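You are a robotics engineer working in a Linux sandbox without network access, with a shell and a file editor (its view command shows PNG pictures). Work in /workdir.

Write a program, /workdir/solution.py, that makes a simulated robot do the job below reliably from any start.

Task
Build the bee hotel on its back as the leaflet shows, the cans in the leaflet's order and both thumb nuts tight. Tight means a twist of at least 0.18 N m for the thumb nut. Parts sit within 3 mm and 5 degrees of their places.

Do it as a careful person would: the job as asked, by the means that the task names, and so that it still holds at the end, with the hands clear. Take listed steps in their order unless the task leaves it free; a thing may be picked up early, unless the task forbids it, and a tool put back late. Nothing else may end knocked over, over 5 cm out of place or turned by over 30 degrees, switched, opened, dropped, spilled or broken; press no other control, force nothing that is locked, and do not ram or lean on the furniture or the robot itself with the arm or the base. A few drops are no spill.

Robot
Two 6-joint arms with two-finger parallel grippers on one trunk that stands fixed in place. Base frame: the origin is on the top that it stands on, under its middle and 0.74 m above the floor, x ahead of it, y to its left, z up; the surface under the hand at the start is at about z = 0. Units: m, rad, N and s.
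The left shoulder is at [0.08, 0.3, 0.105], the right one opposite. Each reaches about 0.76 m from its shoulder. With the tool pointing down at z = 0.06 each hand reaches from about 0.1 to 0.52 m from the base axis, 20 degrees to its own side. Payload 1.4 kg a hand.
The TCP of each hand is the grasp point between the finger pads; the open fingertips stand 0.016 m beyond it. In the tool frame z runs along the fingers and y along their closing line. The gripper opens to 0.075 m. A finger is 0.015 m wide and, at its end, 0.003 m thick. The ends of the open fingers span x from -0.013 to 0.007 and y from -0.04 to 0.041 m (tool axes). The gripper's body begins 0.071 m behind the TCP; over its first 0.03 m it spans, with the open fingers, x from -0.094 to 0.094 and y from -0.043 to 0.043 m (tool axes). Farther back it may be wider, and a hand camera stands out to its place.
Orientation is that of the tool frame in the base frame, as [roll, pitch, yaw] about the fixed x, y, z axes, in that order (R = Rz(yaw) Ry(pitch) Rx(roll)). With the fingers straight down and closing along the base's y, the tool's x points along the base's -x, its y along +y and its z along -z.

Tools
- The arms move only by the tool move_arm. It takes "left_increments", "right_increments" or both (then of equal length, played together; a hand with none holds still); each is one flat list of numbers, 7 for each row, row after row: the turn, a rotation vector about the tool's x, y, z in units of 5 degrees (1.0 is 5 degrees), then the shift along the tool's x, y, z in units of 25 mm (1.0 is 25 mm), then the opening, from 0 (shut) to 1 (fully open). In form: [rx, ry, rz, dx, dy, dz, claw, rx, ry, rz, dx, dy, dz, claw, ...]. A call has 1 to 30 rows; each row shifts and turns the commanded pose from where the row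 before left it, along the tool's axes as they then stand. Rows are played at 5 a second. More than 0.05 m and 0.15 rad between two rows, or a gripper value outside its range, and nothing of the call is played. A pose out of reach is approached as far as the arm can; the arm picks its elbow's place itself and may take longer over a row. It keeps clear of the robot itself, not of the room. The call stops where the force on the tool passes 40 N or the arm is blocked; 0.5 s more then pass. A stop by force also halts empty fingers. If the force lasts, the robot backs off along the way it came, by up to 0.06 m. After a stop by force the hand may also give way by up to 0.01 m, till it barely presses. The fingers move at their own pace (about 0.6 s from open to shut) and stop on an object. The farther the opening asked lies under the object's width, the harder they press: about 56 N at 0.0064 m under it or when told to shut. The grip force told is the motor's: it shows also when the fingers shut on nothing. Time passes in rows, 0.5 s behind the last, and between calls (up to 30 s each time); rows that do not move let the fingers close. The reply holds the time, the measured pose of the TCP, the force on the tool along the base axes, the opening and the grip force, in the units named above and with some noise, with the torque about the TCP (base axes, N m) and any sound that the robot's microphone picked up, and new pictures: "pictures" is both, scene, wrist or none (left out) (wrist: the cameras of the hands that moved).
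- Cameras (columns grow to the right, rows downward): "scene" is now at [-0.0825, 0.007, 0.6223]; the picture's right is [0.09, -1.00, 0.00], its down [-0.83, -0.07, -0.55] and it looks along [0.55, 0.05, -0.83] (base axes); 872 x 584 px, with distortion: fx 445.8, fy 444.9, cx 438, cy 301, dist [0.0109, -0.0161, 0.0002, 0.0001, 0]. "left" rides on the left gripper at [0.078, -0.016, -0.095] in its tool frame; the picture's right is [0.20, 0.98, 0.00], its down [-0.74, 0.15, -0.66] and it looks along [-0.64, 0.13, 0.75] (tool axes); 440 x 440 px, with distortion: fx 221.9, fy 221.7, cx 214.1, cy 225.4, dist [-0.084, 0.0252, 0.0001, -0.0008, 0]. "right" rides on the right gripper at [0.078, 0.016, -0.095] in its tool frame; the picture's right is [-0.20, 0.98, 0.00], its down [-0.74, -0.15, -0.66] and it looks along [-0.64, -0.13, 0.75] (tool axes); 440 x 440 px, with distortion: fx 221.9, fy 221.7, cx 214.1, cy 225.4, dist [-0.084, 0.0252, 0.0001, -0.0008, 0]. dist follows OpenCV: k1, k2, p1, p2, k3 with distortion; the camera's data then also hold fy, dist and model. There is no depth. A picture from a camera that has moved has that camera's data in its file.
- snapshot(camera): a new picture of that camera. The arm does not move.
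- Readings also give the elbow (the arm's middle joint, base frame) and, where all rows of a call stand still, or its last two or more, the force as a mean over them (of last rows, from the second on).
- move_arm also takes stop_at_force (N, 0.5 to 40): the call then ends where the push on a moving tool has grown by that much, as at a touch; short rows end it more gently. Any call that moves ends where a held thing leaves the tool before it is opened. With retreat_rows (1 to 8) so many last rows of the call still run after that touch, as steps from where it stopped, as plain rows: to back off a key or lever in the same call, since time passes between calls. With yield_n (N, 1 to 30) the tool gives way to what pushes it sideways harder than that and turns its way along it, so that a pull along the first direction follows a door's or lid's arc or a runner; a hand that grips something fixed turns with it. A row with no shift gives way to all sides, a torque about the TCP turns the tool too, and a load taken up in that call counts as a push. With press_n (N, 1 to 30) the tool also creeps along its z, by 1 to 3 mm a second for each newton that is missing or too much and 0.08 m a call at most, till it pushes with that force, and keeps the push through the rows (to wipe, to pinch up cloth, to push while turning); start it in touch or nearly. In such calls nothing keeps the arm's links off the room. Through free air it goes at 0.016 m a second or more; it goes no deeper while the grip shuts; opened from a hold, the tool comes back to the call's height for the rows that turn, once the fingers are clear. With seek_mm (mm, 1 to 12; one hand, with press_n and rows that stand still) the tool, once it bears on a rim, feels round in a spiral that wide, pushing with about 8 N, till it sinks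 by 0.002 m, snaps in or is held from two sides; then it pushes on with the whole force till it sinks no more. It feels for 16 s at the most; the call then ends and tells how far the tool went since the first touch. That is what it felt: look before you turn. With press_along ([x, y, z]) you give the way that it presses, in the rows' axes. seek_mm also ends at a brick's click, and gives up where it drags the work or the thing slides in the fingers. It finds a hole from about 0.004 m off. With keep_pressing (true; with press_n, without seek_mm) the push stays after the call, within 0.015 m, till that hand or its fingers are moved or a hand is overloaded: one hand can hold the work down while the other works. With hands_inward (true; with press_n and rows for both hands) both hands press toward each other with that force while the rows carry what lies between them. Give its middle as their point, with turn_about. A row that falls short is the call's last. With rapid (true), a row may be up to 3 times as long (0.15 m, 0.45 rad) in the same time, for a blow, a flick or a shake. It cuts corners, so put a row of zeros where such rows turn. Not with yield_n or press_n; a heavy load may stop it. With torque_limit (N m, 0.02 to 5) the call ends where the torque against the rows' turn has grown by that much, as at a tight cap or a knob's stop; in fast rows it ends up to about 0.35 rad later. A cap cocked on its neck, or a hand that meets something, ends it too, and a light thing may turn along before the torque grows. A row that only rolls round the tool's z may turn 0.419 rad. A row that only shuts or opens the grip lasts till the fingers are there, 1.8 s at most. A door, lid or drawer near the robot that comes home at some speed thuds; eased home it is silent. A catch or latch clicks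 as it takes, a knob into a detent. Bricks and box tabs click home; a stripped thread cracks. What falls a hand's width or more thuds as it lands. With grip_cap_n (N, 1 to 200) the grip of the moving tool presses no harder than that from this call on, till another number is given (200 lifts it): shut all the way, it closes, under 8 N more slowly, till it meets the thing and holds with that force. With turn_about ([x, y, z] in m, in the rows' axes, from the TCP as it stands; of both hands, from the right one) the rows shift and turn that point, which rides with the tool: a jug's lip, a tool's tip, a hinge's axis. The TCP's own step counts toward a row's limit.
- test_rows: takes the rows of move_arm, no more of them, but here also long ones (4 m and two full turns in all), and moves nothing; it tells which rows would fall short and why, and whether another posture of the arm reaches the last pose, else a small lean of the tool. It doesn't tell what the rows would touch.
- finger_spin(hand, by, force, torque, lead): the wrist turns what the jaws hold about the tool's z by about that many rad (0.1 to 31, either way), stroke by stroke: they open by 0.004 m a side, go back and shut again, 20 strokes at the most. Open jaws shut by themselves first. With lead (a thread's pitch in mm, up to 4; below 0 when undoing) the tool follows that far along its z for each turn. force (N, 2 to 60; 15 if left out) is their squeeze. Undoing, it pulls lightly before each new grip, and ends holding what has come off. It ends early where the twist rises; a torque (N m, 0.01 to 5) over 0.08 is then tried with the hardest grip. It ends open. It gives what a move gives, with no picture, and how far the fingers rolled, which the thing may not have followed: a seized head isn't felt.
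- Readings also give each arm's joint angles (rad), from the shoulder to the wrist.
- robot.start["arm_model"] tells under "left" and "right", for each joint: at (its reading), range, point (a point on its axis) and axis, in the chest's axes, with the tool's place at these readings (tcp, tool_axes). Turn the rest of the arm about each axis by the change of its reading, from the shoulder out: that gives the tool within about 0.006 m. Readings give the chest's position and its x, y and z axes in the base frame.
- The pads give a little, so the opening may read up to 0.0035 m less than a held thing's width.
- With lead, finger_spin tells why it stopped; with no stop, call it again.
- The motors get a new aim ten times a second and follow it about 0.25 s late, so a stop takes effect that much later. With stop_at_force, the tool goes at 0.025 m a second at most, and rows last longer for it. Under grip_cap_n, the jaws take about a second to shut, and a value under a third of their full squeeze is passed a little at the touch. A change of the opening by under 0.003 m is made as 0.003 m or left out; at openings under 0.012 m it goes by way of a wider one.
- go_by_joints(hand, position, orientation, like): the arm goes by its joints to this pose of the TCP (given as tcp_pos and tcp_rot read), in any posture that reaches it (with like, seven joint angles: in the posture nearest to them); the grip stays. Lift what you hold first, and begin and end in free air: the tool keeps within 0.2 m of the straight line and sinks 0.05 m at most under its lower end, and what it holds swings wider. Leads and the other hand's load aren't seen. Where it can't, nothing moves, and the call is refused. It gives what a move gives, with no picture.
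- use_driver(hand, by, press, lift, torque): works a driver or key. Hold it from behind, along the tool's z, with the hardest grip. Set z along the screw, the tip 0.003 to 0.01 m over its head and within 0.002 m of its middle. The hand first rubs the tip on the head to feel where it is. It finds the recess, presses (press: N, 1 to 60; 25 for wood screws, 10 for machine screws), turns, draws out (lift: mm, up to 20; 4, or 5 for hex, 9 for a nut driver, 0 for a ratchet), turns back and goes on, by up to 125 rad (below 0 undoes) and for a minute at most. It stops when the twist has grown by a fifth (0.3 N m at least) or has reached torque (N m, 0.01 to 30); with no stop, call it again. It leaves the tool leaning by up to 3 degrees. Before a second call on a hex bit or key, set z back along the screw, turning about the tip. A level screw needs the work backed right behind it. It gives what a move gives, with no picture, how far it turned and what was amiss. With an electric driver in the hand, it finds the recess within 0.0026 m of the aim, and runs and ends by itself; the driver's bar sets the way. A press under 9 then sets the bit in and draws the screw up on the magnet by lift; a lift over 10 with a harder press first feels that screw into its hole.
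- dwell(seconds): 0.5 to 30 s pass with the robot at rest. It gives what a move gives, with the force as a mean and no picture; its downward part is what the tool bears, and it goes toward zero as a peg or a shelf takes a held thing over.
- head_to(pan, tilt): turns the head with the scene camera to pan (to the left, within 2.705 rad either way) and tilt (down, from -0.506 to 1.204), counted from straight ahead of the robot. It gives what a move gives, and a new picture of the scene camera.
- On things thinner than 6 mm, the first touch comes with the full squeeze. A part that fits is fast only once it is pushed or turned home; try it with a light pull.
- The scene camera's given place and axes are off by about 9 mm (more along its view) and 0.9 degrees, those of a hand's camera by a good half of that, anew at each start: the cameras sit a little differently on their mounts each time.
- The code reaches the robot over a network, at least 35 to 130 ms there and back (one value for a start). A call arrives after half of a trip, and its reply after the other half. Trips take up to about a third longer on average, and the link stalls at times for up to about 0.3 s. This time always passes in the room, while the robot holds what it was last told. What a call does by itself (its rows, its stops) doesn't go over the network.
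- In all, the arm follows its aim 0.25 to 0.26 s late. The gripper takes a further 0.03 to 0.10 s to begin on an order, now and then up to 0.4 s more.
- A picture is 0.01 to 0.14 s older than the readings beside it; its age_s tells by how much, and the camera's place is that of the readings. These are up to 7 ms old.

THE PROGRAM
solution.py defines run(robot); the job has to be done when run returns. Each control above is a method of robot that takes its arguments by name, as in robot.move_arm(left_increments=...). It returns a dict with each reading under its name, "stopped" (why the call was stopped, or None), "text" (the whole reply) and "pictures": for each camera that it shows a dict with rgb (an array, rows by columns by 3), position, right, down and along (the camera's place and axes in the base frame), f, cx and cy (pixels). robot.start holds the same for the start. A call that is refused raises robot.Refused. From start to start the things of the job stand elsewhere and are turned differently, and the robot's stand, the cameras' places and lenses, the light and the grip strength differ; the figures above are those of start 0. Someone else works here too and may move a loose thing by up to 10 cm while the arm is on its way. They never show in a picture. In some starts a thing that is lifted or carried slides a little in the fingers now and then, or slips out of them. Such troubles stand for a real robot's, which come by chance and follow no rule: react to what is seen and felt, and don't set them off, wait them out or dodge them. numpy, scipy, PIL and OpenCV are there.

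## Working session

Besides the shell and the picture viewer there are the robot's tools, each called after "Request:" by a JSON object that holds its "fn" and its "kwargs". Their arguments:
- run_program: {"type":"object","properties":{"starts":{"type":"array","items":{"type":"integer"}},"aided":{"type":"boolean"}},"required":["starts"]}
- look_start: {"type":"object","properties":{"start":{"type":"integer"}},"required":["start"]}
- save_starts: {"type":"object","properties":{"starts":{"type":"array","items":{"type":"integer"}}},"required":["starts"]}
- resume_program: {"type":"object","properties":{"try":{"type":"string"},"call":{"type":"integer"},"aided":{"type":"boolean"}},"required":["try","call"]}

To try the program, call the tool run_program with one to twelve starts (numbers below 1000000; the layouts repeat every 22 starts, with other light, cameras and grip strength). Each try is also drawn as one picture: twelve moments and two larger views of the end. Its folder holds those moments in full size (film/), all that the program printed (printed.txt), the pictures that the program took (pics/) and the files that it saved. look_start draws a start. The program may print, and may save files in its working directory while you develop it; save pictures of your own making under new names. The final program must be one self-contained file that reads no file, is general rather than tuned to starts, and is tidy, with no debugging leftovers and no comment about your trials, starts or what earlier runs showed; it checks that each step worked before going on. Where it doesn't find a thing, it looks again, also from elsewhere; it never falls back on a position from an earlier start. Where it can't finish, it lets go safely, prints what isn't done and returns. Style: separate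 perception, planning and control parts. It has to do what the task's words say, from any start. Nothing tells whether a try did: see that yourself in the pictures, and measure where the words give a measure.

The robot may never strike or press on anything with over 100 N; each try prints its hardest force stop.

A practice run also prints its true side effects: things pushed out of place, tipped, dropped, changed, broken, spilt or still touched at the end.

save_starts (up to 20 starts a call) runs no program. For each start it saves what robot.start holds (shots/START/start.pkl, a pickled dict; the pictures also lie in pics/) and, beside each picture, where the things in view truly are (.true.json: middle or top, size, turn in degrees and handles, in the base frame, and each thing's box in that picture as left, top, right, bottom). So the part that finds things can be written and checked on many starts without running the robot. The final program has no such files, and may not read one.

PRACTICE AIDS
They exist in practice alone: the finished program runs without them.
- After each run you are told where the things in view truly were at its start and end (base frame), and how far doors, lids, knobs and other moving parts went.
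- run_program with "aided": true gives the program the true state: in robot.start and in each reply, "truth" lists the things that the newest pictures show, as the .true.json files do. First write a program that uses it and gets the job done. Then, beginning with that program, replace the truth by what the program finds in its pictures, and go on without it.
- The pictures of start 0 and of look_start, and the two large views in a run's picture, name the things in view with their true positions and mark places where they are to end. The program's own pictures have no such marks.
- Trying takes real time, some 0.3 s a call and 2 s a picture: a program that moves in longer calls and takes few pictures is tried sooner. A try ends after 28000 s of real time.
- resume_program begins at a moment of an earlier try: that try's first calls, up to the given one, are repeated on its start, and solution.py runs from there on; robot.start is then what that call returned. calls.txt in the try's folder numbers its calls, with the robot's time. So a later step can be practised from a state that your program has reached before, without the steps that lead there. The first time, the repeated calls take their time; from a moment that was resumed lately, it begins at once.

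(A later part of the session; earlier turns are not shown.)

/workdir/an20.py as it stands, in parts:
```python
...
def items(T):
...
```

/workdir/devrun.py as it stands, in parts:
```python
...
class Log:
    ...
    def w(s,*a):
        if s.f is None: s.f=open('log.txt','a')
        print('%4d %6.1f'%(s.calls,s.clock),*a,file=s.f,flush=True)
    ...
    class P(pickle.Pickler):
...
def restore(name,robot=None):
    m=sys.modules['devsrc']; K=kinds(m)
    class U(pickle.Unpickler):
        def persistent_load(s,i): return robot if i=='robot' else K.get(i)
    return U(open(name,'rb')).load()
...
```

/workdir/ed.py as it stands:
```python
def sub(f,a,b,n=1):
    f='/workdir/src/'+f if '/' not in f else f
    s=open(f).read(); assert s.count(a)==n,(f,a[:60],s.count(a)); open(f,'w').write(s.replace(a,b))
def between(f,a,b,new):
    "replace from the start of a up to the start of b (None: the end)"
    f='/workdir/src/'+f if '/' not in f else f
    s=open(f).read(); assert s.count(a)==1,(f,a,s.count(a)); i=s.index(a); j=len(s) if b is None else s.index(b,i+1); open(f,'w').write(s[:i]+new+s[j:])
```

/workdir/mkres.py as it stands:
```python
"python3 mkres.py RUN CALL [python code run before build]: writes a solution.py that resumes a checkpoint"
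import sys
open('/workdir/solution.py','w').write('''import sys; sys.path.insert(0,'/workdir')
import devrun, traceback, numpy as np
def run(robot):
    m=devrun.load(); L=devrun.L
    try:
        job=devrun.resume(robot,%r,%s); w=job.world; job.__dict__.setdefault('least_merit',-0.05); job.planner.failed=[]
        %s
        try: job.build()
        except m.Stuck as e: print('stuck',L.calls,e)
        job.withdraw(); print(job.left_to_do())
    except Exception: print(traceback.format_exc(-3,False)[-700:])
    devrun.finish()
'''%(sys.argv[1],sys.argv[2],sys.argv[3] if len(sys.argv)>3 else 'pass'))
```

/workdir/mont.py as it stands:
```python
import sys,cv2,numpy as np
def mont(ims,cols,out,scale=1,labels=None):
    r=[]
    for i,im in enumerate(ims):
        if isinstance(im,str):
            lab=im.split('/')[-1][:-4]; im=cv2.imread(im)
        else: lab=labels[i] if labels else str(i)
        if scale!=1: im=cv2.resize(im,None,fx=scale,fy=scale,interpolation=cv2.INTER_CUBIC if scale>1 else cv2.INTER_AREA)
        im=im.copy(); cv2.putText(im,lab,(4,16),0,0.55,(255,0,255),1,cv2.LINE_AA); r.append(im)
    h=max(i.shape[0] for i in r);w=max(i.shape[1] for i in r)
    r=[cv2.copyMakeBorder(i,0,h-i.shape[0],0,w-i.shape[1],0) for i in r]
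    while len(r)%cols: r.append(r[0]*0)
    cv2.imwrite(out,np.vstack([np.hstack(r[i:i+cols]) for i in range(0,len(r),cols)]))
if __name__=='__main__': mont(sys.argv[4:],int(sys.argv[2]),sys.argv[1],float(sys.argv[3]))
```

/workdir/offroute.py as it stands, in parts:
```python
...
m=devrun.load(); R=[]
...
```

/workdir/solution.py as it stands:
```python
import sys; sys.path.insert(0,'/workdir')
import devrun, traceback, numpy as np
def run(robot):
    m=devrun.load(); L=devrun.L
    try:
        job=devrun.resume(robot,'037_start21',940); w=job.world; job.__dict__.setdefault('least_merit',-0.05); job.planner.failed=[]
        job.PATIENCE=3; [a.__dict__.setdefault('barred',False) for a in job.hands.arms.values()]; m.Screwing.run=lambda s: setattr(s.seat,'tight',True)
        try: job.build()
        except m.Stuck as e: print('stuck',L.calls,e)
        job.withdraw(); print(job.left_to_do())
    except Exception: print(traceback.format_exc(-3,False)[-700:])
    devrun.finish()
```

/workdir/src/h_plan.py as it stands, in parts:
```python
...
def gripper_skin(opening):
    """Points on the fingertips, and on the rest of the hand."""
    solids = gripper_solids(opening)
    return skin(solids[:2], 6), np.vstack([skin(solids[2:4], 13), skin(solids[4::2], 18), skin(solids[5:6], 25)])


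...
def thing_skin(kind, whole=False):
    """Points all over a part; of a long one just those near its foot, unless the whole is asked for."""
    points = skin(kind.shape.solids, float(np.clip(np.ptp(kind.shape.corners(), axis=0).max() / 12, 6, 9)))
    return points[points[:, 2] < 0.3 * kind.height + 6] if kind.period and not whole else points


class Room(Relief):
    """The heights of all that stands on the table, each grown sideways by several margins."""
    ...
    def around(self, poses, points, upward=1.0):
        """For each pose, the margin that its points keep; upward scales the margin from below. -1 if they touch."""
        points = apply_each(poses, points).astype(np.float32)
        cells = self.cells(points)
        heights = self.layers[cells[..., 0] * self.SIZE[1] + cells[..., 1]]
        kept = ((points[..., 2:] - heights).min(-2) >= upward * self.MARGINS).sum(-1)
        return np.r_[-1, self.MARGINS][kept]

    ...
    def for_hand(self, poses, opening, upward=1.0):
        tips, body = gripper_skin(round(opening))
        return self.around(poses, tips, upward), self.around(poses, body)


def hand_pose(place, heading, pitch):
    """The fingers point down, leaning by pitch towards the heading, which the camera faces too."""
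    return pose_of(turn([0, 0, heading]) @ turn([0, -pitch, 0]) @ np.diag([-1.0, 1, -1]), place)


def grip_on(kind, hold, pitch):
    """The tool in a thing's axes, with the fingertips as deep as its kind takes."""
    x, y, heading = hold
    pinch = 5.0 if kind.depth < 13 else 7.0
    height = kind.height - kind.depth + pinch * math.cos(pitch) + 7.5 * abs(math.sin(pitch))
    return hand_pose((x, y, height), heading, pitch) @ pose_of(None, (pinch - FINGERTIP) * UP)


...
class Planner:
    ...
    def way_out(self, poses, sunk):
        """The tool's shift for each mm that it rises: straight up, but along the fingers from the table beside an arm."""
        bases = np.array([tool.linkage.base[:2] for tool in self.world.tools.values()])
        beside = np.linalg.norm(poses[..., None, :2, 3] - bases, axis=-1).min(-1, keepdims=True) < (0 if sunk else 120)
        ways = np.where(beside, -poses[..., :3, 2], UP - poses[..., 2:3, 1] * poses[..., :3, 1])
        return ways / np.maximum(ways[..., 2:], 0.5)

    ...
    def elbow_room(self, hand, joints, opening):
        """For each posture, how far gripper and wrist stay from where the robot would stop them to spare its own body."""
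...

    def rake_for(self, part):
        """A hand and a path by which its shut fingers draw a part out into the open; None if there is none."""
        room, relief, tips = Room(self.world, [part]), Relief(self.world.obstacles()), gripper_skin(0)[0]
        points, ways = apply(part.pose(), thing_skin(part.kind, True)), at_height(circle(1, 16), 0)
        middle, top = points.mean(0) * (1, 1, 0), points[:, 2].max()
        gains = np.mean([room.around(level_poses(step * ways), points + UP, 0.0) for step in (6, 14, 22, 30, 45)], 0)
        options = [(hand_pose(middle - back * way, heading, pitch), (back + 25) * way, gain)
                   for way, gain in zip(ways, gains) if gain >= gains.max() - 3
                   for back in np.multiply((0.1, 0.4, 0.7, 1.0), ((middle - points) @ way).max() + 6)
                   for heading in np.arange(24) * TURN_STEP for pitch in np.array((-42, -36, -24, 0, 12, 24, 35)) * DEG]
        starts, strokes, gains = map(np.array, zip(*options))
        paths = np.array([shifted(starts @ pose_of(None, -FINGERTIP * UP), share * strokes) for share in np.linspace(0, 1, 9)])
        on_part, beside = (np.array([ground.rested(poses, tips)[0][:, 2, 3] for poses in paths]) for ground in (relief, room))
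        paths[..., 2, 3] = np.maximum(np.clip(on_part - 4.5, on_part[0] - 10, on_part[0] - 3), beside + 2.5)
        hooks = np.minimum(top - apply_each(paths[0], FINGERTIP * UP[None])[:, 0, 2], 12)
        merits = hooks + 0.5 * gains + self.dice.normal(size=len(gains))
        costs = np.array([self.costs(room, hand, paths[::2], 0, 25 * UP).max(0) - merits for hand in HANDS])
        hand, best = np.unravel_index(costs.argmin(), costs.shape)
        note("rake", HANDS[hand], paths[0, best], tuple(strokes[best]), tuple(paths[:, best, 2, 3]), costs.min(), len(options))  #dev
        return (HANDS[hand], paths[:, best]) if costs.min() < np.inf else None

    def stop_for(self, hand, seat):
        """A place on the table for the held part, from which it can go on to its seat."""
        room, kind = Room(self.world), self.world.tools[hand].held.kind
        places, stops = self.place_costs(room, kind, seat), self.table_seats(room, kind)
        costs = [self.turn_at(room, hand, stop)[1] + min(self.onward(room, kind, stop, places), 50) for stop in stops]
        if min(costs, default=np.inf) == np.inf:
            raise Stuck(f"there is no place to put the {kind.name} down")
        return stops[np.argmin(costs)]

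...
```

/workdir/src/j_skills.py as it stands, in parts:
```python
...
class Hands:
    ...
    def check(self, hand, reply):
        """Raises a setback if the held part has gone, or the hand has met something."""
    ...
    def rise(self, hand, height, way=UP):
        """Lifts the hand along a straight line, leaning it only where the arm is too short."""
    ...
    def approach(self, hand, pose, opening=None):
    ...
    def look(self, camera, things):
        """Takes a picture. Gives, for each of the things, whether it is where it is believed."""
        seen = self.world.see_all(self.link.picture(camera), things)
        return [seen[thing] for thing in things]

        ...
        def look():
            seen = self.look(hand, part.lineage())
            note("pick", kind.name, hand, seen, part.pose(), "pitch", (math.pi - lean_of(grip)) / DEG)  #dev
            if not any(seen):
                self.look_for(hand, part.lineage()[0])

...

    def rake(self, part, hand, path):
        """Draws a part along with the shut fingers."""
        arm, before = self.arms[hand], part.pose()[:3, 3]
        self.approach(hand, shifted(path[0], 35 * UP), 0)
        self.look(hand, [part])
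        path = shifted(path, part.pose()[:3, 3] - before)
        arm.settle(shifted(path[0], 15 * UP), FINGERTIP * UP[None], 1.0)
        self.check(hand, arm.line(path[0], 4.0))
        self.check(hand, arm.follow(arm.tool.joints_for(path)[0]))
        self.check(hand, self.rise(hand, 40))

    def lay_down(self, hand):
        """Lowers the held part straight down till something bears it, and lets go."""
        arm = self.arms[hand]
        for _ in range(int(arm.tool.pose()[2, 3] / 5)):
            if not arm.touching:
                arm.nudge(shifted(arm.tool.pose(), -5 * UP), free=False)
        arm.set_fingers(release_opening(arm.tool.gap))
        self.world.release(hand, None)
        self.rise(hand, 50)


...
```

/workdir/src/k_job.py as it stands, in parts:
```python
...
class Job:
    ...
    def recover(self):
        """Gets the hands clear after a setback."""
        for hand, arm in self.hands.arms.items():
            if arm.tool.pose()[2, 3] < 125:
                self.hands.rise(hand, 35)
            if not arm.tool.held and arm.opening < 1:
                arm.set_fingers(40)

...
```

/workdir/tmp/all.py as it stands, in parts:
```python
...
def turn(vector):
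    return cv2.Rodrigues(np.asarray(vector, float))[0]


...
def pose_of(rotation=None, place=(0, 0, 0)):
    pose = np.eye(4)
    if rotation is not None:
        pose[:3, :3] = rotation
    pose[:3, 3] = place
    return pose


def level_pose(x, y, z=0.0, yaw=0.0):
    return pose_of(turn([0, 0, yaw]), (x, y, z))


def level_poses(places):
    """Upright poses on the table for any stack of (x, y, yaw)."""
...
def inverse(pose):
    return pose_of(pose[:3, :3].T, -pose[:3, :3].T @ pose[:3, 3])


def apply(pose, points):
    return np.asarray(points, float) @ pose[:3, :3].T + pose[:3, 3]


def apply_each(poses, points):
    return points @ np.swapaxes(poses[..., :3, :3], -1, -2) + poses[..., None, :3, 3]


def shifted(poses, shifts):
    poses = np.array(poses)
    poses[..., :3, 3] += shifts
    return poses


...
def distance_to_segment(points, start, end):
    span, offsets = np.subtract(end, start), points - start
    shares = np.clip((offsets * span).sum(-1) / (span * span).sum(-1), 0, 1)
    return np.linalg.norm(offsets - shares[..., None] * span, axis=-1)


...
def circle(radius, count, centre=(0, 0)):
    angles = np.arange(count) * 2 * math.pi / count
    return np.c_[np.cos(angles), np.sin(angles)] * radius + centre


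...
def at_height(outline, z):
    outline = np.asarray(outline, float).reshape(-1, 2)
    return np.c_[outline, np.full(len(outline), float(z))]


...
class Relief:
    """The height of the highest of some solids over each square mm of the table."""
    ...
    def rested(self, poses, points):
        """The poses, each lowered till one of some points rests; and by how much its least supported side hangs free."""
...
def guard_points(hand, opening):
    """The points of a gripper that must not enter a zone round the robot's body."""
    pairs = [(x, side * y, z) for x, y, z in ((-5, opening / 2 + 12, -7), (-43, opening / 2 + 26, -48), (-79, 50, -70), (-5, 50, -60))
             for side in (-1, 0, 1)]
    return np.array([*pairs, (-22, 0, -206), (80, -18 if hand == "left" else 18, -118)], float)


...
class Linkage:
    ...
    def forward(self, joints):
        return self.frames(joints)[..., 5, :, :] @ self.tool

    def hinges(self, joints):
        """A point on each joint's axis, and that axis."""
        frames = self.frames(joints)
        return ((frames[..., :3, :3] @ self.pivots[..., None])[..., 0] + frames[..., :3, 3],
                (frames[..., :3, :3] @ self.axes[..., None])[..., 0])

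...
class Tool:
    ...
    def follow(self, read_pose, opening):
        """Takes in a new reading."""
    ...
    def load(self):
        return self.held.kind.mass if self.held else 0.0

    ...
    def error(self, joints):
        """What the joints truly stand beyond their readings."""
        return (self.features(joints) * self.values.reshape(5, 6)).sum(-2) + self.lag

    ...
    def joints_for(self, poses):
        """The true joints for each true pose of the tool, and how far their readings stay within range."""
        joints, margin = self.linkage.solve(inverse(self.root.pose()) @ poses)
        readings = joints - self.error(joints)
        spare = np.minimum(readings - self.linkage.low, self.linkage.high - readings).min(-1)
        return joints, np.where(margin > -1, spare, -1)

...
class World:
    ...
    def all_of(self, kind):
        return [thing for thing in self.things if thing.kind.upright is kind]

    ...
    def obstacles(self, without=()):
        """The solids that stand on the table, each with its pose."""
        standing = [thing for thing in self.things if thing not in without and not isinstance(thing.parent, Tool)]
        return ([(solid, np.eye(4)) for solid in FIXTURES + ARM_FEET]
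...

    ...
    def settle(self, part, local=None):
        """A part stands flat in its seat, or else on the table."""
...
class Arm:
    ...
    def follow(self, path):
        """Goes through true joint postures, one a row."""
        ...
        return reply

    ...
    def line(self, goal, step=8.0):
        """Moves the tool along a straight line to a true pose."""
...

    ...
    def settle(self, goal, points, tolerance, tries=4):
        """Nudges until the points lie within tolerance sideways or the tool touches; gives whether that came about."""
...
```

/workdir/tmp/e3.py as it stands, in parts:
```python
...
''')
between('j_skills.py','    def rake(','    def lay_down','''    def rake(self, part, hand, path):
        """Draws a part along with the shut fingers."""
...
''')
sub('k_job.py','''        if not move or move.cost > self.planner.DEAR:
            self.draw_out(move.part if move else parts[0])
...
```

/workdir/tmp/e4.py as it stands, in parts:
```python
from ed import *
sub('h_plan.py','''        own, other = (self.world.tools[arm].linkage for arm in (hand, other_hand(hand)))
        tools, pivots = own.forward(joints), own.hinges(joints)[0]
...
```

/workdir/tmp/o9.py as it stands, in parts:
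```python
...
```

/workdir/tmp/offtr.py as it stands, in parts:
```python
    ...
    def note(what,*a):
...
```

```bash
cd /workdir; cat > tmp/o12.py <<'EOF'
exec(open('/workdir/offroute.py').read().split("for run in")[0])
import itertools
old=devrun.restore('/workdir/runs/037_start21/cp/940.pkl'); w=old.world; P=m.Planner(w); tool=w.tools['right']
part=[p for p in w.all_of(m.NUT) if not p.fitted][0]
room=m.Room(w,[part]); tips=m.gripper_skin(0)[0]; relief=m.Relief(w.obstacles())
for p,off in itertools.product((-30,-36,-42,-48),(-4,0,4)):
    o=[]
    for hd in (300,315,330,345,360):
        h=np.radians(hd); pose=m.hand_pose(part.pose()[:3,3]+off*np.array([np.cos(h),np.sin(h),0]),h,np.radians(p))@m.pose_of(None,-16*m.UP)
        pose=relief.rested(pose[None],tips)[0][0]; z=pose[2,3]; pose[2,3]-=3
        way=P.way_out(pose,0); poses=np.array([pose,m.shifted(pose,25*way),m.shifted(pose,25*m.UP)]); j,sp=tool.joints_for(poses)
        t,b=room.for_hand(poses[:1],0,0.); o.append('%d: z%.0f t%d b%d %s'%(hd,z,t[0],b[0],P.elbow_room('right',j,0).round().astype(int)))
    print(p,off,*o,sep=' | ')
EOF
python3 tmp/o12.py
```

```text
-30 | -4 | 300: z30 t5 b1 [-11   1  -6] | 315: z30 t5 b2 [-9  3 -6] | 330: z30 t5 b1 [-15  -2 -11] | 345: z30 t3 b-1 [-18  -5 -13] | 360: z30 t5 b-1 [-17  -6 -12]
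-30 | 0 | 300: z30 t8 b3 [-9  3 -4] | 315: z30 t8 b5 [-7  5 -3] | 330: z30 t8 b3 [-12   1  -9] | 345: z30 t8 b-1 [-15  -3 -11] | 360: z30 t8 b-1 [-15  -4 -11]
-30 | 4 | 300: z30 t8 b5 [-7  5 -2] | 315: z30 t8 b8 [-4  8 -1] | 330: z30 t8 b5 [-9  3 -6] | 345: z30 t12 b-1 [-13   0  -9] | 360: z30 t12 b-1 [-13  -2  -9]
-36 | -4 | 300: z30 t8 b8 [-10   4  -5] | 315: z30 t5 b12 [-6 10 -1] | 330: z30 t5 b8 [-8  6 -6] | 345: z30 t5 b5 [-11   2  -9] | 360: z30 t5 b-1 [-13  -1 -10]
-36 | 0 | 300: z30 t8 b12 [-8  7 -3] | 315: z30 t8 b18 [-3 12  1] | 330: z30 t8 b8 [-5  8 -3] | 345: z30 t8 b8 [-9  4 -7] | 360: z30 t8 b-1 [-11   1  -8]
-36 | 4 | 300: z30 t12 b18 [-6  9 -2] | 315: z30 t12 b18 [ 0 15  4] | 330: z30 t12 b12 [-2 10 -1] | 345: z30 t12 b8 [-6  7 -4] | 360: z30 t12 b2 [-9  3 -6]
-42 | -4 | 300: z29 t8 b5 [-9  8 -5] | 315: z29 t5 b5 [-4 16  0] | 330: z29 t5 b5 [-1 12 -1] | 345: z29 t5 b2 [-5  8 -5] | 360: z29 t5 b1 [-8  5 -7]
-42 | 0 | 300: z29 t8 b5 [-7 11 -3] | 315: z29 t8 b5 [-1 19  3] | 330: z29 t8 b5 [ 2 15  2] | 345: z29 t8 b0 [-3 11 -2] | 360: z29 t8 b0 [-6  7 -5]
-42 | 4 | 300: z29 t12 b5 [-5 14 -1] | 315: z29 t12 b5 [ 2 21  5] | 330: z29 t12 b5 [ 4 17  4] | 345: z29 t12 b0 [ 0 13  0] | 360: z29 t12 b0 [-4  9 -3]
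-48 | -4 | 300: z28 t8 b-1 [-8 13 -4] | 315: z28 t5 b-1 [-2 22  1] | 330: z28 t5 b-1 [ 3 18  3] | 345: z28 t5 b-1 [ 0 15 -1] | 360: z28 t5 b-1 [-4 11 -4]
-48 | 0 | 300: z28 t8 b-1 [-6 16 -2] | 315: z28 t8 b-1 [ 0 24  4] | 330: z28 t8 b-1 [ 6 20  6] | 345: z28 t8 b-1 [ 3 17  2] | 360: z28 t8 b-1 [-1 13 -2]
-48 | 4 | 300: z28 t12 b-1 [-3 19  0] | 315: z28 t12 b-1 [ 3 26  6] | 330: z28 t12 b-1 [10 22  8] | 345: z28 t12 b-1 [ 5 19  4] | 360: z28 t12 b-1 [ 1 14  0]
```

```bash
cd /workdir; cat > tmp/e1.py <<'EOF'
from ed import *
between('h_plan.py','    def rake_for(self, part):','    def stop_for(','''    def rakes(self, room, part, share, plunge):
        """Paths of the shut fingers that begin this share behind a part's middle and sink this far; and their merits."""
        relief, tips = Relief(self.world.obstacles()), gripper_skin(0)[0]
        points, ways = apply(part.pose(), thing_skin(part.kind, True)), at_height(circle(1, 16), 0)
        middle, backs = points.mean(0) * (1, 1, 0), share * (((points.mean(0) - points) @ ways.T).max(0) + 6)
        gains = np.mean([room.around(level_poses(step * ways), points + UP, 0.0) for step in (6, 14, 22, 30, 45)], 0)
        options = [(hand_pose(middle - back * way, heading, pitch * DEG), (back + 25) * way, gain)
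                   for way, back, gain in zip(ways, backs, gains) if gain >= gains.max() - 3
                   for heading in np.arange(24) * TURN_STEP for pitch in (-42, -36, -24, 0, 12, 24, 35)]
        starts, strokes, gains = map(np.array, zip(*options))
        paths = np.array([shifted(starts @ pose_of(None, -FINGERTIP * UP), done * strokes) for done in np.linspace(0, 1, 9)])
        on_part, beside = (np.array([ground.rested(poses, tips)[0][:, 2, 3] for poses in paths]) for ground in (relief, room))
        paths[..., 2, 3] = np.maximum(np.clip(on_part - 4.5, on_part[0] - plunge, on_part[0] - 3), beside + 2.5)
        hooks = np.minimum(points[:, 2].max() - apply_each(paths[0], FINGERTIP * UP[None])[:, 0, 2], 12)
        return paths, hooks + 0.5 * gains + 0.3 * plunge + self.dice.normal(size=len(gains))

    def rake_for(self, part):
        """A hand and a path by which its shut fingers draw a part out into the open; None if there is none."""
        room, best, least = Room(self.world, [part]), None, np.inf
        for share, plunge in ((-0.15, 3), (0.1, 3), (0.1, 10), (0.4, 10), (0.7, 10), (1.0, 10)):
            paths, merits = self.rakes(room, part, share, plunge)
            for hand in HANDS:
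                costs = self.costs(room, hand, paths[::2], 0, 25 * self.way_out(paths[::2], 0)).max(0) - merits
                if costs.min() < least:
                    best, least = (hand, paths[:, costs.argmin()]), costs.min()
        note("rake", least, *([best[0], best[1][0], best[1][-1]] if best else []))  #dev
        return best

''')
between('j_skills.py','    def rake(self, part, hand, path):','    def lay_down','''    def rake(self, part, hand, path):
        """Draws a part along with the shut fingers."""
        arm, before, way = self.arms[hand], part.pose()[:3, 3], self.planner.way_out(path[0], 0)
        self.approach(hand, shifted(path[0], 35 * way), 0)
        self.look(hand, [part])
        path = shifted(path, part.pose()[:3, 3] - before)
        arm.settle(shifted(path[0], 15 * way), FINGERTIP * UP[None], 1.0)
        self.check(hand, arm.line(path[0], 4.0))
        self.check(hand, arm.follow(arm.tool.joints_for(path)[0]))
        self.check(hand, self.rise(hand, 40, way))

''')
sub('k_job.py','''            if arm.tool.pose()[2, 3] < 125:
                self.hands.rise(hand, 35)
''','''            if arm.tool.pose()[2, 3] < 125:
                self.hands.rise(hand, 35, self.planner.way_out(arm.tool.pose(), 0))
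''')
EOF
PYTHONPATH=. python3 tmp/e1.py; python3 tmp/o9.py 037_start21;  python3 tmp/o9.py 036_start12
```

```text
('left', np.float64(inf), True, np.float64(48.0), array([ 8.17,  0.  , 19.78])) 33.13666772842407
rake 3.6 right (121.3 -367.1 26.9 y135.0 l144.0) (141.7 -375.6 26.9 y135.0 l144.0)
right 2.5981931686401367 (112.1 -359.3 0.1 y-0.0 l0.0)
197 MB
('right', np.float64(12.805055333382787), False, np.float64(6.0), array([-3.29,  3.29, 23.35])) 40.293076038360596
rake -13.8 right (373.9 -28.7 26.9 y120.0 l144.0) (365.4 -49.2 26.9 y120.0 l144.0)
right 1.3303196430206299 (370.3 -14.6 4.3 y120.1 l32.2)
151 MB
```

```bash
cd /workdir; python3 mkres.py 037_start21 940 "job.PATIENCE=5; [a.__dict__.setdefault('barred',False) for a in job.hands.arms.values()]; m.Screwing.run=lambda s: setattr(s.seat,'tight',True)"
```

```text
(no output)
```

Request:
{"fn": "resume_program", "kwargs": {"try": "037_start21", "call": 940}}

```text
start 21: the program ran to its end; ended at 1950 s after 298 calls; force stops 0; side effects: none; picture: runs/042_start21/film.png
truly, at the start (base frame, m): bee hotel frame middle [0.378, -0.104, 0.039], turned -95.0 degrees; divider board middle [0.442, 0.124, 0.031], turned -90.0 degrees; divider board middle [0.494, 0.124, 0.031], turned -90.0 degrees; cane block middle [0.353, 0.139, 0.031], turned -97.0 degrees; bamboo cane middle [0.286, -0.326, 0.042], turned -78.0 degrees; bamboo cane middle [0.327, -0.317, 0.042], turned -78.0 degrees; bamboo cane middle [0.295, -0.369, 0.042], turned -78.0 degrees; bamboo cane middle [0.337, -0.36, 0.042], turned -78.0 degrees; bamboo cane middle [0.305, -0.412, 0.042], turned -78.0 degrees; bamboo cane middle [0.346, -0.403, 0.042], turned -78.0 degrees; bamboo cane middle [0.314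, -0.455, 0.042], turned -78.0 degrees; bamboo cane middle [0.355, -0.446, 0.042], turned -78.0 degrees; nesting can middle [0.202, 0.1, 0.036], turned -164.0 degrees; nesting can middle [0.264, 0.259, 0.036], turned -7.0 degrees; nesting can middle [0.453, 0.332, 0.036], turned -65.0 degrees; drilled log middle [0.138, -0.476, 0.027], turned -133.0 degrees
truly, at the end (base frame, m): bee hotel frame middle [0.378, -0.105, 0.039], turned -95.0 degrees; divider board middle [0.324, -0.099, 0.033], turned -95.0 degrees; cane block middle [0.357, -0.103, 0.041], turned -95.0 degrees; bamboo cane middle [0.368, -0.125, 0.068], turned -51.0 degrees; bamboo cane middle [0.375, -0.042, 0.068], turned -35.0 degrees; bamboo cane middle [0.372, -0.084, 0.068], turned -20.0 degrees; bamboo cane middle [0.365, -0.167, 0.068], turned -34.0 degrees; bamboo cane middle [0.341, -0.123, 0.068], turned -35.0 degrees; bamboo cane middle [0.349, -0.039, 0.068], turned -35.0 degrees; bamboo cane middle [0.346, -0.081, 0.068], turned -20.0 degrees; bamboo cane middle [0.338, -0.165, 0.068], turned -50.0 degrees; nesting can middle [0.298, -0.042, 0.046], turned 176.0 degrees; nesting can middle [0.292, -0.095, 0.046], turned -72.0 degrees; nesting can middle [0.287, -0.152, 0.046], turned -116.0 degrees; drilled log middle [0.424, -0.109, 0.053], turned -116.0 degrees; drilled cork middle [0.418, -0.054, 0.049], turned 63.0 degrees
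Trying again: the thumb nut had to be drawn out first.
Trying again: a thumb nut is not to be found.
Trying again: the thumb nut had to be drawn out first.
Trying again: the thumb nut had to be drawn out first.
Trying again: a thumb nut is not to be found.
stuck 1237 the work does not get on
['1 x thumb nut to place', '2 x thumb nut to tighten']
calls 1238 clock 1950.2 real 643 cpu 221
```

```bash
cd /workdir; awk '$1>=941' runs/042_start21/log.txt | cut -c1-200 | grep -v " see \|sightings\|route\|head_to" | head -50
```

```text
 941    0.0 rake 3.74 right (121.2 -367.0 26.9 y135.0 l144.0) (141.7 -375.5 26.9 y135.0 l144.0)
 943 1278.5      mv r d [-9.46 -0.64 -2.69 -2.12 -3.81  3.97] err [ 0.66 -0.09 -0.89  1.02 -0.42  0.59] bias [-0.2   0.7   0.7  -0.7   0.06 -0.15] F [0.4, 1.2, -0.2]
 945 1279.6      mv r d [ 0.92 -0.23  4.95 -4.49 -0.36  0.57] err [-0.02 -0.24 -0.8   0.72 -0.1  -0.02] bias [-0.19  0.65  0.27 -0.36  0.05 -0.15] F [0.3, -1.1, 0.8]
 945 1279.6     settle 2.74 -2.84
 946 1280.4      mv r d [-0.03 -0.25 -0.86  0.81 -0.12 -0.08] err [ 0.26 -0.25 -0.08  0.44 -0.16  0.09] bias [-0.16  0.59  0.25 -0.25  0.03 -0.13] F [-0.6, 0.8, -0.4]
 946 1280.4     settle 0.75 -1.80
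 947 1282.0      mv r d [-0.07  0.11  4.06 -3.98 -0.13  0.09] err [-0.03 -0.26  0.25 -1.41 -0.16  0.05] bias [-0.16  0.59  0.25 -0.25  0.03 -0.13] F [1.0, -1.3, 5.4]
 948 1284.4      mv r d [ 2.25  3.49 -4.93  0.03 -1.36  1.67] err [ 0.4  -0.73 -0.06 -0.47 -0.16  0.41] bias [-0.16  0.59  0.25 -0.25  0.03 -0.13] F [-0.5, -0.3, 0.8]
 949 1286.0      mv r d [ -0.22   0.13 -11.37  11.19   0.1   -0.14] err [ 0.18 -0.56  0.19  0.32 -0.08  0.08] bias [-0.16  0.59  0.25 -0.25  0.03 -0.13] F [-1.3, 1.0, 0.7]
 950 1288.3      mv r d [-21.3  -17.76 -23.41   2.78   0.55  -1.19] err [ 0.29 -0.66  0.01  1.38 -0.49  0.16] bias [-0.16  0.59  0.25 -0.25  0.03 -0.13] F [-0.4, 0.7, -2.1]
 952 1298.0      mv l d [143.46  30.78 -24.04 -42.28  -4.75 -56.39] err [-0.07  0.23 -1.04  0.55 -0.16 -0.18] bias [-0.01  0.01 -0.12  0.12 -0.03 -0.03] F [0.0, -2.7, 0.8]
 955 1308.0      mv l d [-144.39  -30.81   23.4    43.16    4.55   56.12] err [-0.22  0.35 -0.18  0.2   0.09  0.08] bias [-0.01  0.01 -0.12  0.12 -0.03 -0.03] F [-0.4, 0.8, -0.1]
 956 1308.0   trace 2 nut 0.52/0.84 (110.8 -357.8 0.4 y-0.0 l1.1) head 0.56/0.46 (113.8 -351.0 8.8 y68.3 l29.6) head 0.49/0.52 (111.7 -357.5 0.2 y64.5 l16.2)
 956 1308.0 SETBACK the thumb nut had to be drawn out first
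 957 1313.5 checkpoint
 966 1330.3      mv l d [144.17  31.27 -24.5  -42.59  -4.76 -56.39] err [ 0.01 -0.04 -0.89  0.49 -0.15 -0.25] bias [-0.01  0.01 -0.12  0.12 -0.03 -0.03] F [1.7, -2.8, 0.8]
 969 1340.7      mv l d [-144.29  -30.87   23.43   43.06    4.57   56.01] err [-0.46  0.19 -0.11  0.4  -0.05 -0.3 ] bias [-0.01  0.01 -0.12  0.12 -0.03 -0.03] F [-0.6, 0.4, 0.4]
 970 1340.7   trace 2 head 0.55/0.46 (111.1 -356.4 5.9 y-121.5 l27.4) head 0.50/0.46 (113.4 -352.1 11.6 y-122.8 l30.6) head 0.48/0.44 (114.2 -347.1 14.3 y-127.9 l32.2)
 971 1349.4      mv l d [ 64.65  17.55 -12.34  -3.66  -0.28  -0.53] err [ 0.    0.23 -0.77  0.59 -0.18  0.14] bias [-0.01  0.01 -0.12  0.12 -0.03 -0.03] F [-1.5, 0.1, -0.4]
 972 1349.4    fingers left 0.94 s0
 974 1353.8      mv l d [-30.3    0.31  -1.04   0.76   0.52   0.23] err [-0.08 -0.04  0.19  0.3  -0.32  0.13] bias [-0.01  0.01 -0.12  0.12 -0.03 -0.03] F [0.4, -0.1, -0.4]
 975 1353.8    fingers left 0.93 s0
 977 1358.1      mv l d [-30.05  -0.03  -0.35   0.44   0.06   0.17] err [-0.1   0.02  0.2   0.39 -0.37  0.03] bias [-0.01  0.01 -0.12  0.12 -0.03 -0.03] F [0.2, 0.5, 0.2]
 978 1358.1    fingers left 0.92 s0
 980 1361.6      mv l d [ -4.98 -17.31  13.28   4.19  -1.47   0.11] err [-0.07 -0.09 -0.07  0.27 -0.25  0.04] bias [-0.01  0.01 -0.12  0.12 -0.03 -0.03] F [2.0, 2.2, 0.9]
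 981 1366.3      mv r d [ 66.08  18.42 -13.68  -2.85  -0.44   0.42] err [ 0.13 -0.83  0.38 -0.12  0.12  0.19] bias [-0.16  0.59  0.25 -0.25  0.03 -0.13] F [-2.1, -0.7, -0.8]
 982 1366.3    fingers right 0.90 s0
 984 1370.2      mv r d [-29.68  -1.2    0.65  -0.1    0.82   0.63] err [ 0.26 -0.54 -0.19  0.16 -0.07 -0.14] bias [-0.16  0.59  0.25 -0.25  0.03 -0.13] F [-0.7, 0.8, -0.7]
 985 1370.2    fingers right 0.93 s0
 987 1374.0      mv r d [-29.36  -1.2    0.29   0.2    0.08   0.25] err [ 0.16 -0.25 -0.54  0.47 -0.1  -0.03] bias [-0.16  0.59  0.25 -0.25  0.03 -0.13] F [-0.1, 0.4, -0.4]
 988 1374.0    fingers right 0.91 s0
 990 1377.0      mv r d [ -5.77 -18.    13.     4.33  -1.    -0.99] err [ 0.2  -0.48 -0.46  1.13 -0.36 -0.01] bias [-0.16  0.59  0.25 -0.25  0.03 -0.13] F [1.1, -1.5, 0.8]
 991 1383.7      mv l d [105.16  -9.28  15.96  -5.86  -0.92  -0.08] err [ 0.05  0.02 -0.55  0.31 -0.06  0.18] bias [-0.01  0.01 -0.12  0.12 -0.03 -0.03] F [0.7, -0.2, 1.3]
 992 1383.7    fingers left 0.91 s0
 994 1388.7      mv l d [-50.34   0.3   -0.54   0.41   1.03   0.2 ] err [-0.17 -0.18 -0.46  0.51 -0.39  0.29] bias [-0.01  0.01 -0.12  0.12 -0.03 -0.03] F [0.3, -0.2, 0.3]
 995 1388.7    fingers left 0.94 s0
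 997 1393.8      mv l d [-45.1   -0.24  -0.84   0.46   0.24   0.32] err [-0.32 -0.13 -0.1   0.37 -0.5   0.01] bias [-0.01  0.01 -0.12  0.12 -0.03 -0.03] F [0.2, -0.5, -0.5]
 998 1393.8    fingers left 0.91 s0
1000 1398.7      mv l d [-40.2   -0.22  -0.63   0.32  -0.54   0.13] err [-0.51 -0.04 -0.07  0.63 -0.27 -0.23] bias [-0.01  0.01 -0.12  0.12 -0.03 -0.03] F [0.3, 0.8, 0.4]
1001 1398.7    fingers left 0.92 s0
1003 1403.0      mv l d [ 29.84   9.33 -15.53   6.81  -1.27  -0.28] err [-0.39  0.03  0.22  0.38 -0.16 -0.09] bias [-0.01  0.01 -0.12  0.12 -0.03 -0.03] F [-0.5, -2.2, -1.6]
1004 1409.4      mv r d [104.8   -8.33  14.61  -5.68  -0.63  -0.84] err [ 0.25 -0.44 -0.19  0.17  0.25  0.51] bias [-0.16  0.59  0.25 -0.25  0.03 -0.13] F [0.9, 0.4, 0.7]
1005 1409.4    fingers right 0.80 s1
1007 1414.3      mv r d [-48.8   -0.15  -0.37   0.22   1.1    1.9 ] err [ 0.26 -0.58 -0.24  0.28  0.03 -0.05] bias [-0.16  0.59  0.25 -0.25  0.03 -0.13] F [0.3, 0.4, 0.3]
1008 1414.3    fingers right 0.87 s0
1010 1419.2      mv r d [-43.75  -1.33   0.15   0.47   0.31   0.89] err [ 0.21 -0.35 -0.41  0.38 -0.12 -0.24] bias [-0.16  0.59  0.25 -0.25  0.03 -0.13] F [1.1, -0.3, 1.1]
1011 1419.2    fingers right 0.94 s0
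1013 1424.0      mv r d [-39.52  -1.34   0.02   0.39  -0.1    0.  ] err [ 0.08 -0.17 -0.47  0.29 -0.25  0.12] bias [-0.16  0.59  0.25 -0.25  0.03 -0.13] F [0.8, 1.0, -0.4]
1014 1424.0    fingers right 0.96 s0
1016 1427.8      mv r d [ 28.78   9.61 -16.67   6.83  -1.01  -1.51] err [ 0.42 -0.63 -0.05  1.16 -0.21  0.1 ] bias [-0.16  0.59  0.25 -0.25  0.03 -0.13] F [-1.3, 2.8, -1.5]
```

```bash
cd /workdir; grep -E "rake|trace|adopt|SETB" runs/042_start21/log.txt | cut -c1-170; ls runs/042_start21/ov | grep -E "^9[4-5][0-9]_"; python3 mont.py tmp/a.png 2 0.7 runs/042_start21/ov/944_right.jpg runs/040_start21/ov/946_right.jpg
```

```text
 941    0.0 rake 3.74 right (121.2 -367.0 26.9 y135.0 l144.0) (141.7 -375.5 26.9 y135.0 l144.0)
 956 1308.0   trace 2 nut 0.52/0.84 (110.8 -357.8 0.4 y-0.0 l1.1) head 0.56/0.46 (113.8 -351.0 8.8 y68.3 l29.6) head 0.49/0.52 (111.7 -357.5 0.2 y64.5 l16.2)
 956 1308.0 SETBACK the thumb nut had to be drawn out first
 970 1340.7   trace 2 head 0.55/0.46 (111.1 -356.4 5.9 y-121.5 l27.4) head 0.50/0.46 (113.4 -352.1 11.6 y-122.8 l30.6) head 0.48/0.44 (114.2 -347.1 14.3 y-127.9 l32.2)
1037 1472.6 SETBACK a thumb nut is not to be found
1051 1502.4   trace 2 nut 0.52/0.88 (110.6 -357.4 0.7 y0.0 l0.9) nut 0.51/0.76 (113.6 -352.8 3.0 y49.1 l6.5) head 0.51/0.49 (114.4 -349.3 13.1 y72.4 l31.7)
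1117 1632.1   adopt thumb nut (111.2 -356.9 0.0 y-0.0 l0.0) merit -0.08
1125 1654.8   trace 2 nut 0.53/0.89 (110.4 -357.6 0.2 y0.0 l0.4) nut 0.52/0.54 (114.4 -353.8 1.0 y39.9 l16.8) nut 0.55/0.51 (115.9 -346.0 2.9 y68.1 l33.3)
1125 1654.8 rake 9.00 right (120.7 -365.3 26.2 y135.0 l138.0) (142.9 -365.3 26.2 y135.0 l138.0)
1140 1718.1   trace 2 nut 0.53/0.88 (110.6 -357.2 0.1 y-0.0 l0.7) nut 0.57/0.46 (117.4 -343.4 5.7 y-112.6 l43.5) head 0.52/0.51 (111.4 -356.1 0.4 y70.8 l15.9)
1140 1718.1 SETBACK the thumb nut had to be drawn out first
1142 1723.3 rake 10.50 right (119.9 -363.9 26.9 y135.0 l144.0) (142.1 -363.9 26.9 y135.0 l144.0)
1156 1784.3   trace 2 nut 0.50/0.87 (110.9 -355.5 0.9 y-0.0 l0.5) nut 0.56/0.47 (118.8 -342.2 7.1 y68.8 l40.1) head 0.51/0.49 (114.5 -348.0 13.4 y71.0 l32.0)
1156 1784.3 SETBACK the thumb nut had to be drawn out first
1170 1816.1   trace 2 side 0.56/0.49 (113.6 -354.7 4.2 y-118.4 l48.5) head 0.51/0.48 (114.6 -348.2 13.2 y-106.0 l32.1) head 0.54/0.45 (113.2 -351.7 7.9 y-110.0 l29.0)
1237 1946.6 SETBACK a thumb nut is not to be found
941_scene.jpg
944_right.jpg
953_left.jpg
956_t0left.jpg
956_t1scene.jpg
958_scene.jpg
```

View /workdir/tmp/a.png

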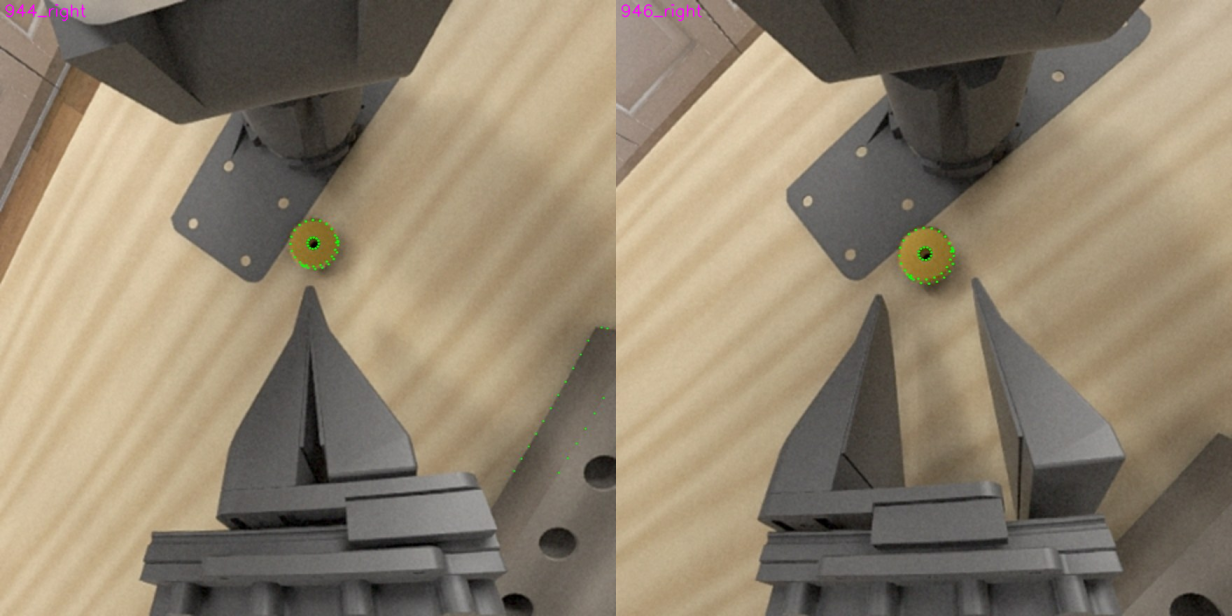

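Request:
{"fn": "save_starts", "kwargs": {"starts": [21,43,65]}}

```text
shots/21: start.pkl, pics/000_scene.true.json, pics/000_right.true.json, pics/000_left.true.json
shots/43: start.pkl, pics/000_scene.true.json, pics/000_right.true.json, pics/000_left.true.json
shots/65: start.pkl, pics/000_scene.true.json, pics/000_right.true.json, pics/000_left.true.json
```

```bash
cd /workdir; for s in 21 43 65; do ls shots/$s/pics | head -20 | tr '\n' ' '; python3 - <<EOF
import json,glob
f=glob.glob('shots/$s/pics/*scene*.true.json')[0]; d=json.load(open(f)); d=d if isinstance(d,list) else d.get('things',d)
print([(t['name'],t.get('middle')) for t in d][:3], len(d))
EOF
done; python3 - <<'EOF'
import cv2,glob,numpy as np
from mont import mont
mont([cv2.imread(glob.glob('shots/%d/pics/*scene.png'%s)[0])[330:584,560:872] for s in (21,43,65)],3,'tmp/a.png',1.3)
EOF
```

```text
000_left.json 000_left.png 000_left.true.json 000_right.json 000_right.png 000_right.true.json 000_scene.json 000_scene.png 000_scene.true.json [('bee hotel frame', None), ('divider board', None), ('divider board', None)] 16
000_left.json 000_left.png 000_left.true.json 000_right.json 000_right.png 000_right.true.json 000_scene.json 000_scene.png 000_scene.true.json [('bee hotel frame', None), ('divider board', None), ('divider board', None)] 16
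000_left.json 000_left.png 000_left.true.json 000_right.json 000_right.png 000_right.true.json 000_scene.json 000_scene.png 000_scene.true.json [('bee hotel frame', None), ('divider board', None), ('divider board', None)] 16
```

View /workdir/tmp/a.png

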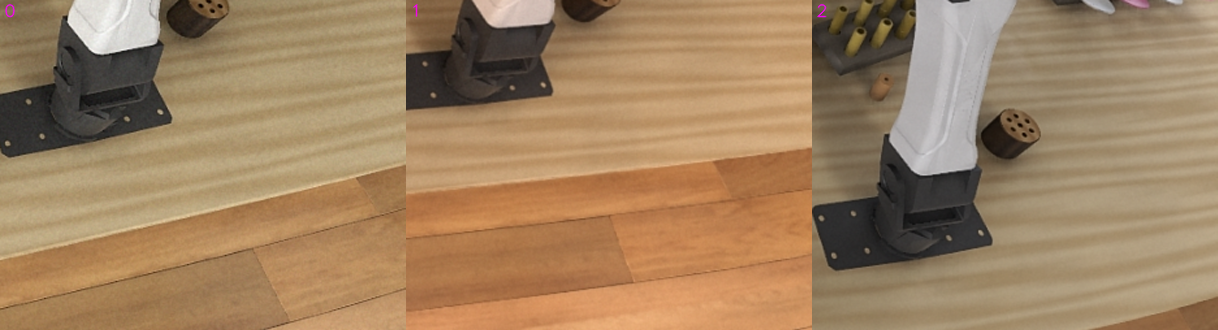

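```bash
cd /workdir; python3 - <<'EOF'
import json,glob
for s in (21,43,65):
    f=glob.glob('shots/%d/pics/*scene*.true.json'%s)[0]; d=json.load(open(f)); d=d if isinstance(d,list) else d.get('things',d)
    print(s,[(t['name'][:9],[v for k,v in t.items() if k not in('name','box') and isinstance(v,list)][0]) for t in (d[0],d[3],d[-1])])
EOF
```

```text
21 [('bee hotel', [0.378, -0.104, 0.039]), ('cane bloc', [0.353, 0.139, 0.031]), ('drilled l', [0.138, -0.476, 0.027])]
43 [('bee hotel', [0.378, -0.104, 0.039]), ('cane bloc', [0.353, 0.139, 0.031]), ('drilled l', [0.138, -0.476, 0.027])]
65 [('bee hotel', [0.378, -0.104, 0.039]), ('cane bloc', [0.353, 0.139, 0.031]), ('drilled l', [0.138, -0.476, 0.027])]
```

```bash
cd /workdir; cat > tmp/o13.py <<'EOF'
exec(open('/workdir/offroute.py').read().split("for run in")[0])
import itertools
old=devrun.restore('/workdir/runs/037_start21/cp/940.pkl'); w=old.world; P=m.Planner(w); tool=w.tools['right']
part=[p for p in w.all_of(m.NUT) if not p.fitted][0]
print('err',np.degrees(tool.error(tool.reading)))
room=m.Room(w); D=m.DEG
def zones(joints,opening):
    own=tool.linkage; readings=joints-tool.error(joints); tools,pivots=own.forward(readings),own.hinges(readings)[0]
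    points=m.guard_points('right',opening)@tools[:,:3,:3].transpose(0,2,1)+tools[:,None,:3,3]
    Z=[m.BODY_ZONES[2],m.BODY_ZONES[4],(pivots[:,None,1],pivots[:,None,2],60)]
    return np.array([m.distance_to_segment(points,a,b).min(1)-r for a,b,r in Z]).T
for opening in (38,34):
  for off in (0,3.5):
    for phi in (0,-8,8,-14,14):
        opts=list(itertools.product(range(300,406,15),(-48,-42,-36,-30,-24,-18,-12)))
        poses=[]
        for hd,p in opts:
            g=m.grip_on(m.NUT,(0,0,0),p*D); g=m.shifted(g,np.array([off,0,0]))
            piv=m.pose_of(None,(0,0,8.))
            poses.append(m.level_pose(*part.pose()[:2,3],0,hd*D)@piv@m.pose_of(m.turn([phi*D,0,0]),(0,0,0))@m.inverse(piv)@g)
        poses=np.array(poses); j,sp=tool.joints_for(poses); t,b=room.for_hand(poses,opening,0.); z=zones(j,opening); g=P.elbow_room('right',j,opening)
        sc=np.where((sp>0.03)&(b>=3)&(t>=0),np.minimum(g,t*2+3),-99); o=[]
        for k in np.argsort(-sc)[:3]: o.append('%s t%d b%d %s'%(opts[k],t[k],b[k],z[k].round().astype(int)))
        print(opening,off,phi,*o,sep=' | ')
EOF
python3 tmp/o13.py
```

```text
err [ 0.    0.51  0.12 -2.3  -1.73 -1.27]
38 | 0 | 0 | (345, -36) t1 b3 [ 18   2 -11] | (300, -48) t-1 b-1 [ 32 -21  14] | (300, -36) t-1 b8 [ 29 -24   4]
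38 | 0 | -8 | (300, -48) t-1 b-1 [ 33 -21  25] | (300, -42) t-1 b-1 [ 32 -22  21] | (300, -36) t-1 b5 [ 30 -23  16]
38 | 0 | 8 | (375, -36) t1 b5 [4 1 3] | (360, -36) t5 b5 [11  9  0] | (345, -36) t1 b5 [19  3 -3]
38 | 0 | -14 | (300, -48) t-1 b-1 [ 34 -19  34] | (300, -42) t-1 b-1 [ 32 -20  30] | (300, -36) t-1 b0 [ 30 -21  26]
38 | 0 | 14 | (300, -48) t-1 b-1 [ 32 -19   5] | (300, -42) t-1 b-1 [ 30 -21  -1] | (300, -36) t-1 b0 [ 28 -22  -8]
38 | 3.5 | 0 | (345, -36) t3 b3 [22  6 -9] | (300, -48) t-1 b-1 [ 36 -19  16] | (300, -36) t-1 b8 [ 33 -22   6]
38 | 3.5 | -8 | (330, -36) t0 b5 [30 -3 -1] | (300, -48) t-1 b-1 [ 36 -18  26] | (300, -36) t-1 b5 [ 33 -21  18]
38 | 3.5 | 8 | (375, -36) t3 b3 [6 5 4] | (360, -36) t5 b5 [14 12  1] | (345, -36) t3 b5 [22  6 -1]
38 | 3.5 | -14 | (300, -48) t-1 b-1 [ 37 -17  35] | (300, -42) t-1 b-1 [ 35 -18  31] | (300, -36) t-1 b0 [ 34 -19  27]
38 | 3.5 | 14 | (300, -48) t-1 b-1 [ 35 -17   7] | (300, -42) t-1 b-1 [ 33 -18   1] | (300, -36) t-1 b0 [ 32 -20  -5]
34 | 0 | 0 | (345, -36) t1 b3 [ 19   2 -11] | (300, -48) t-1 b-1 [ 32 -20  14] | (300, -36) t-1 b8 [ 29 -22   4]
34 | 0 | -8 | (300, -48) t-1 b-1 [ 33 -19  25] | (300, -42) t-1 b-1 [ 32 -20  21] | (300, -36) t-1 b5 [ 30 -21  16]
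34 | 0 | 8 | (375, -36) t1 b5 [5 2 3] | (360, -36) t3 b5 [12  9  0] | (345, -36) t1 b5 [19  3 -3]
34 | 0 | -14 | (300, -48) t-1 b-1 [ 33 -18  34] | (300, -42) t-1 b-1 [ 32 -19  30] | (300, -36) t-1 b0 [ 30 -20  26]
34 | 0 | 14 | (360, -30) t2 b5 [11  7  9] | (345, -30) t1 b5 [18  1  1] | (375, -30) t2 b12 [5 0 6]
34 | 3.5 | 0 | (330, -36) t0 b8 [29 -3 -5] | (345, -36) t3 b3 [22  6 -9] | (300, -48) t-1 b-1 [ 36 -17  16]
34 | 3.5 | -8 | (330, -36) t1 b5 [30 -2 -1] | (300, -48) t-1 b-1 [ 36 -17  26] | (300, -36) t-1 b5 [ 33 -19  18]
34 | 3.5 | 8 | (375, -36) t3 b3 [8 5 4] | (360, -36) t3 b5 [15 12  1] | (345, -36) t3 b5 [22  6 -1]
34 | 3.5 | -14 | (300, -48) t-1 b-1 [ 37 -16  35] | (300, -42) t-1 b-1 [ 35 -17  31] | (300, -36) t-1 b0 [ 34 -18  27]
34 | 3.5 | 14 | (360, -30) t3 b8 [14 10 10] | (360, -24) t3 b3 [12  8  8] | (375, -30) t3 b12 [7 4 9]
```

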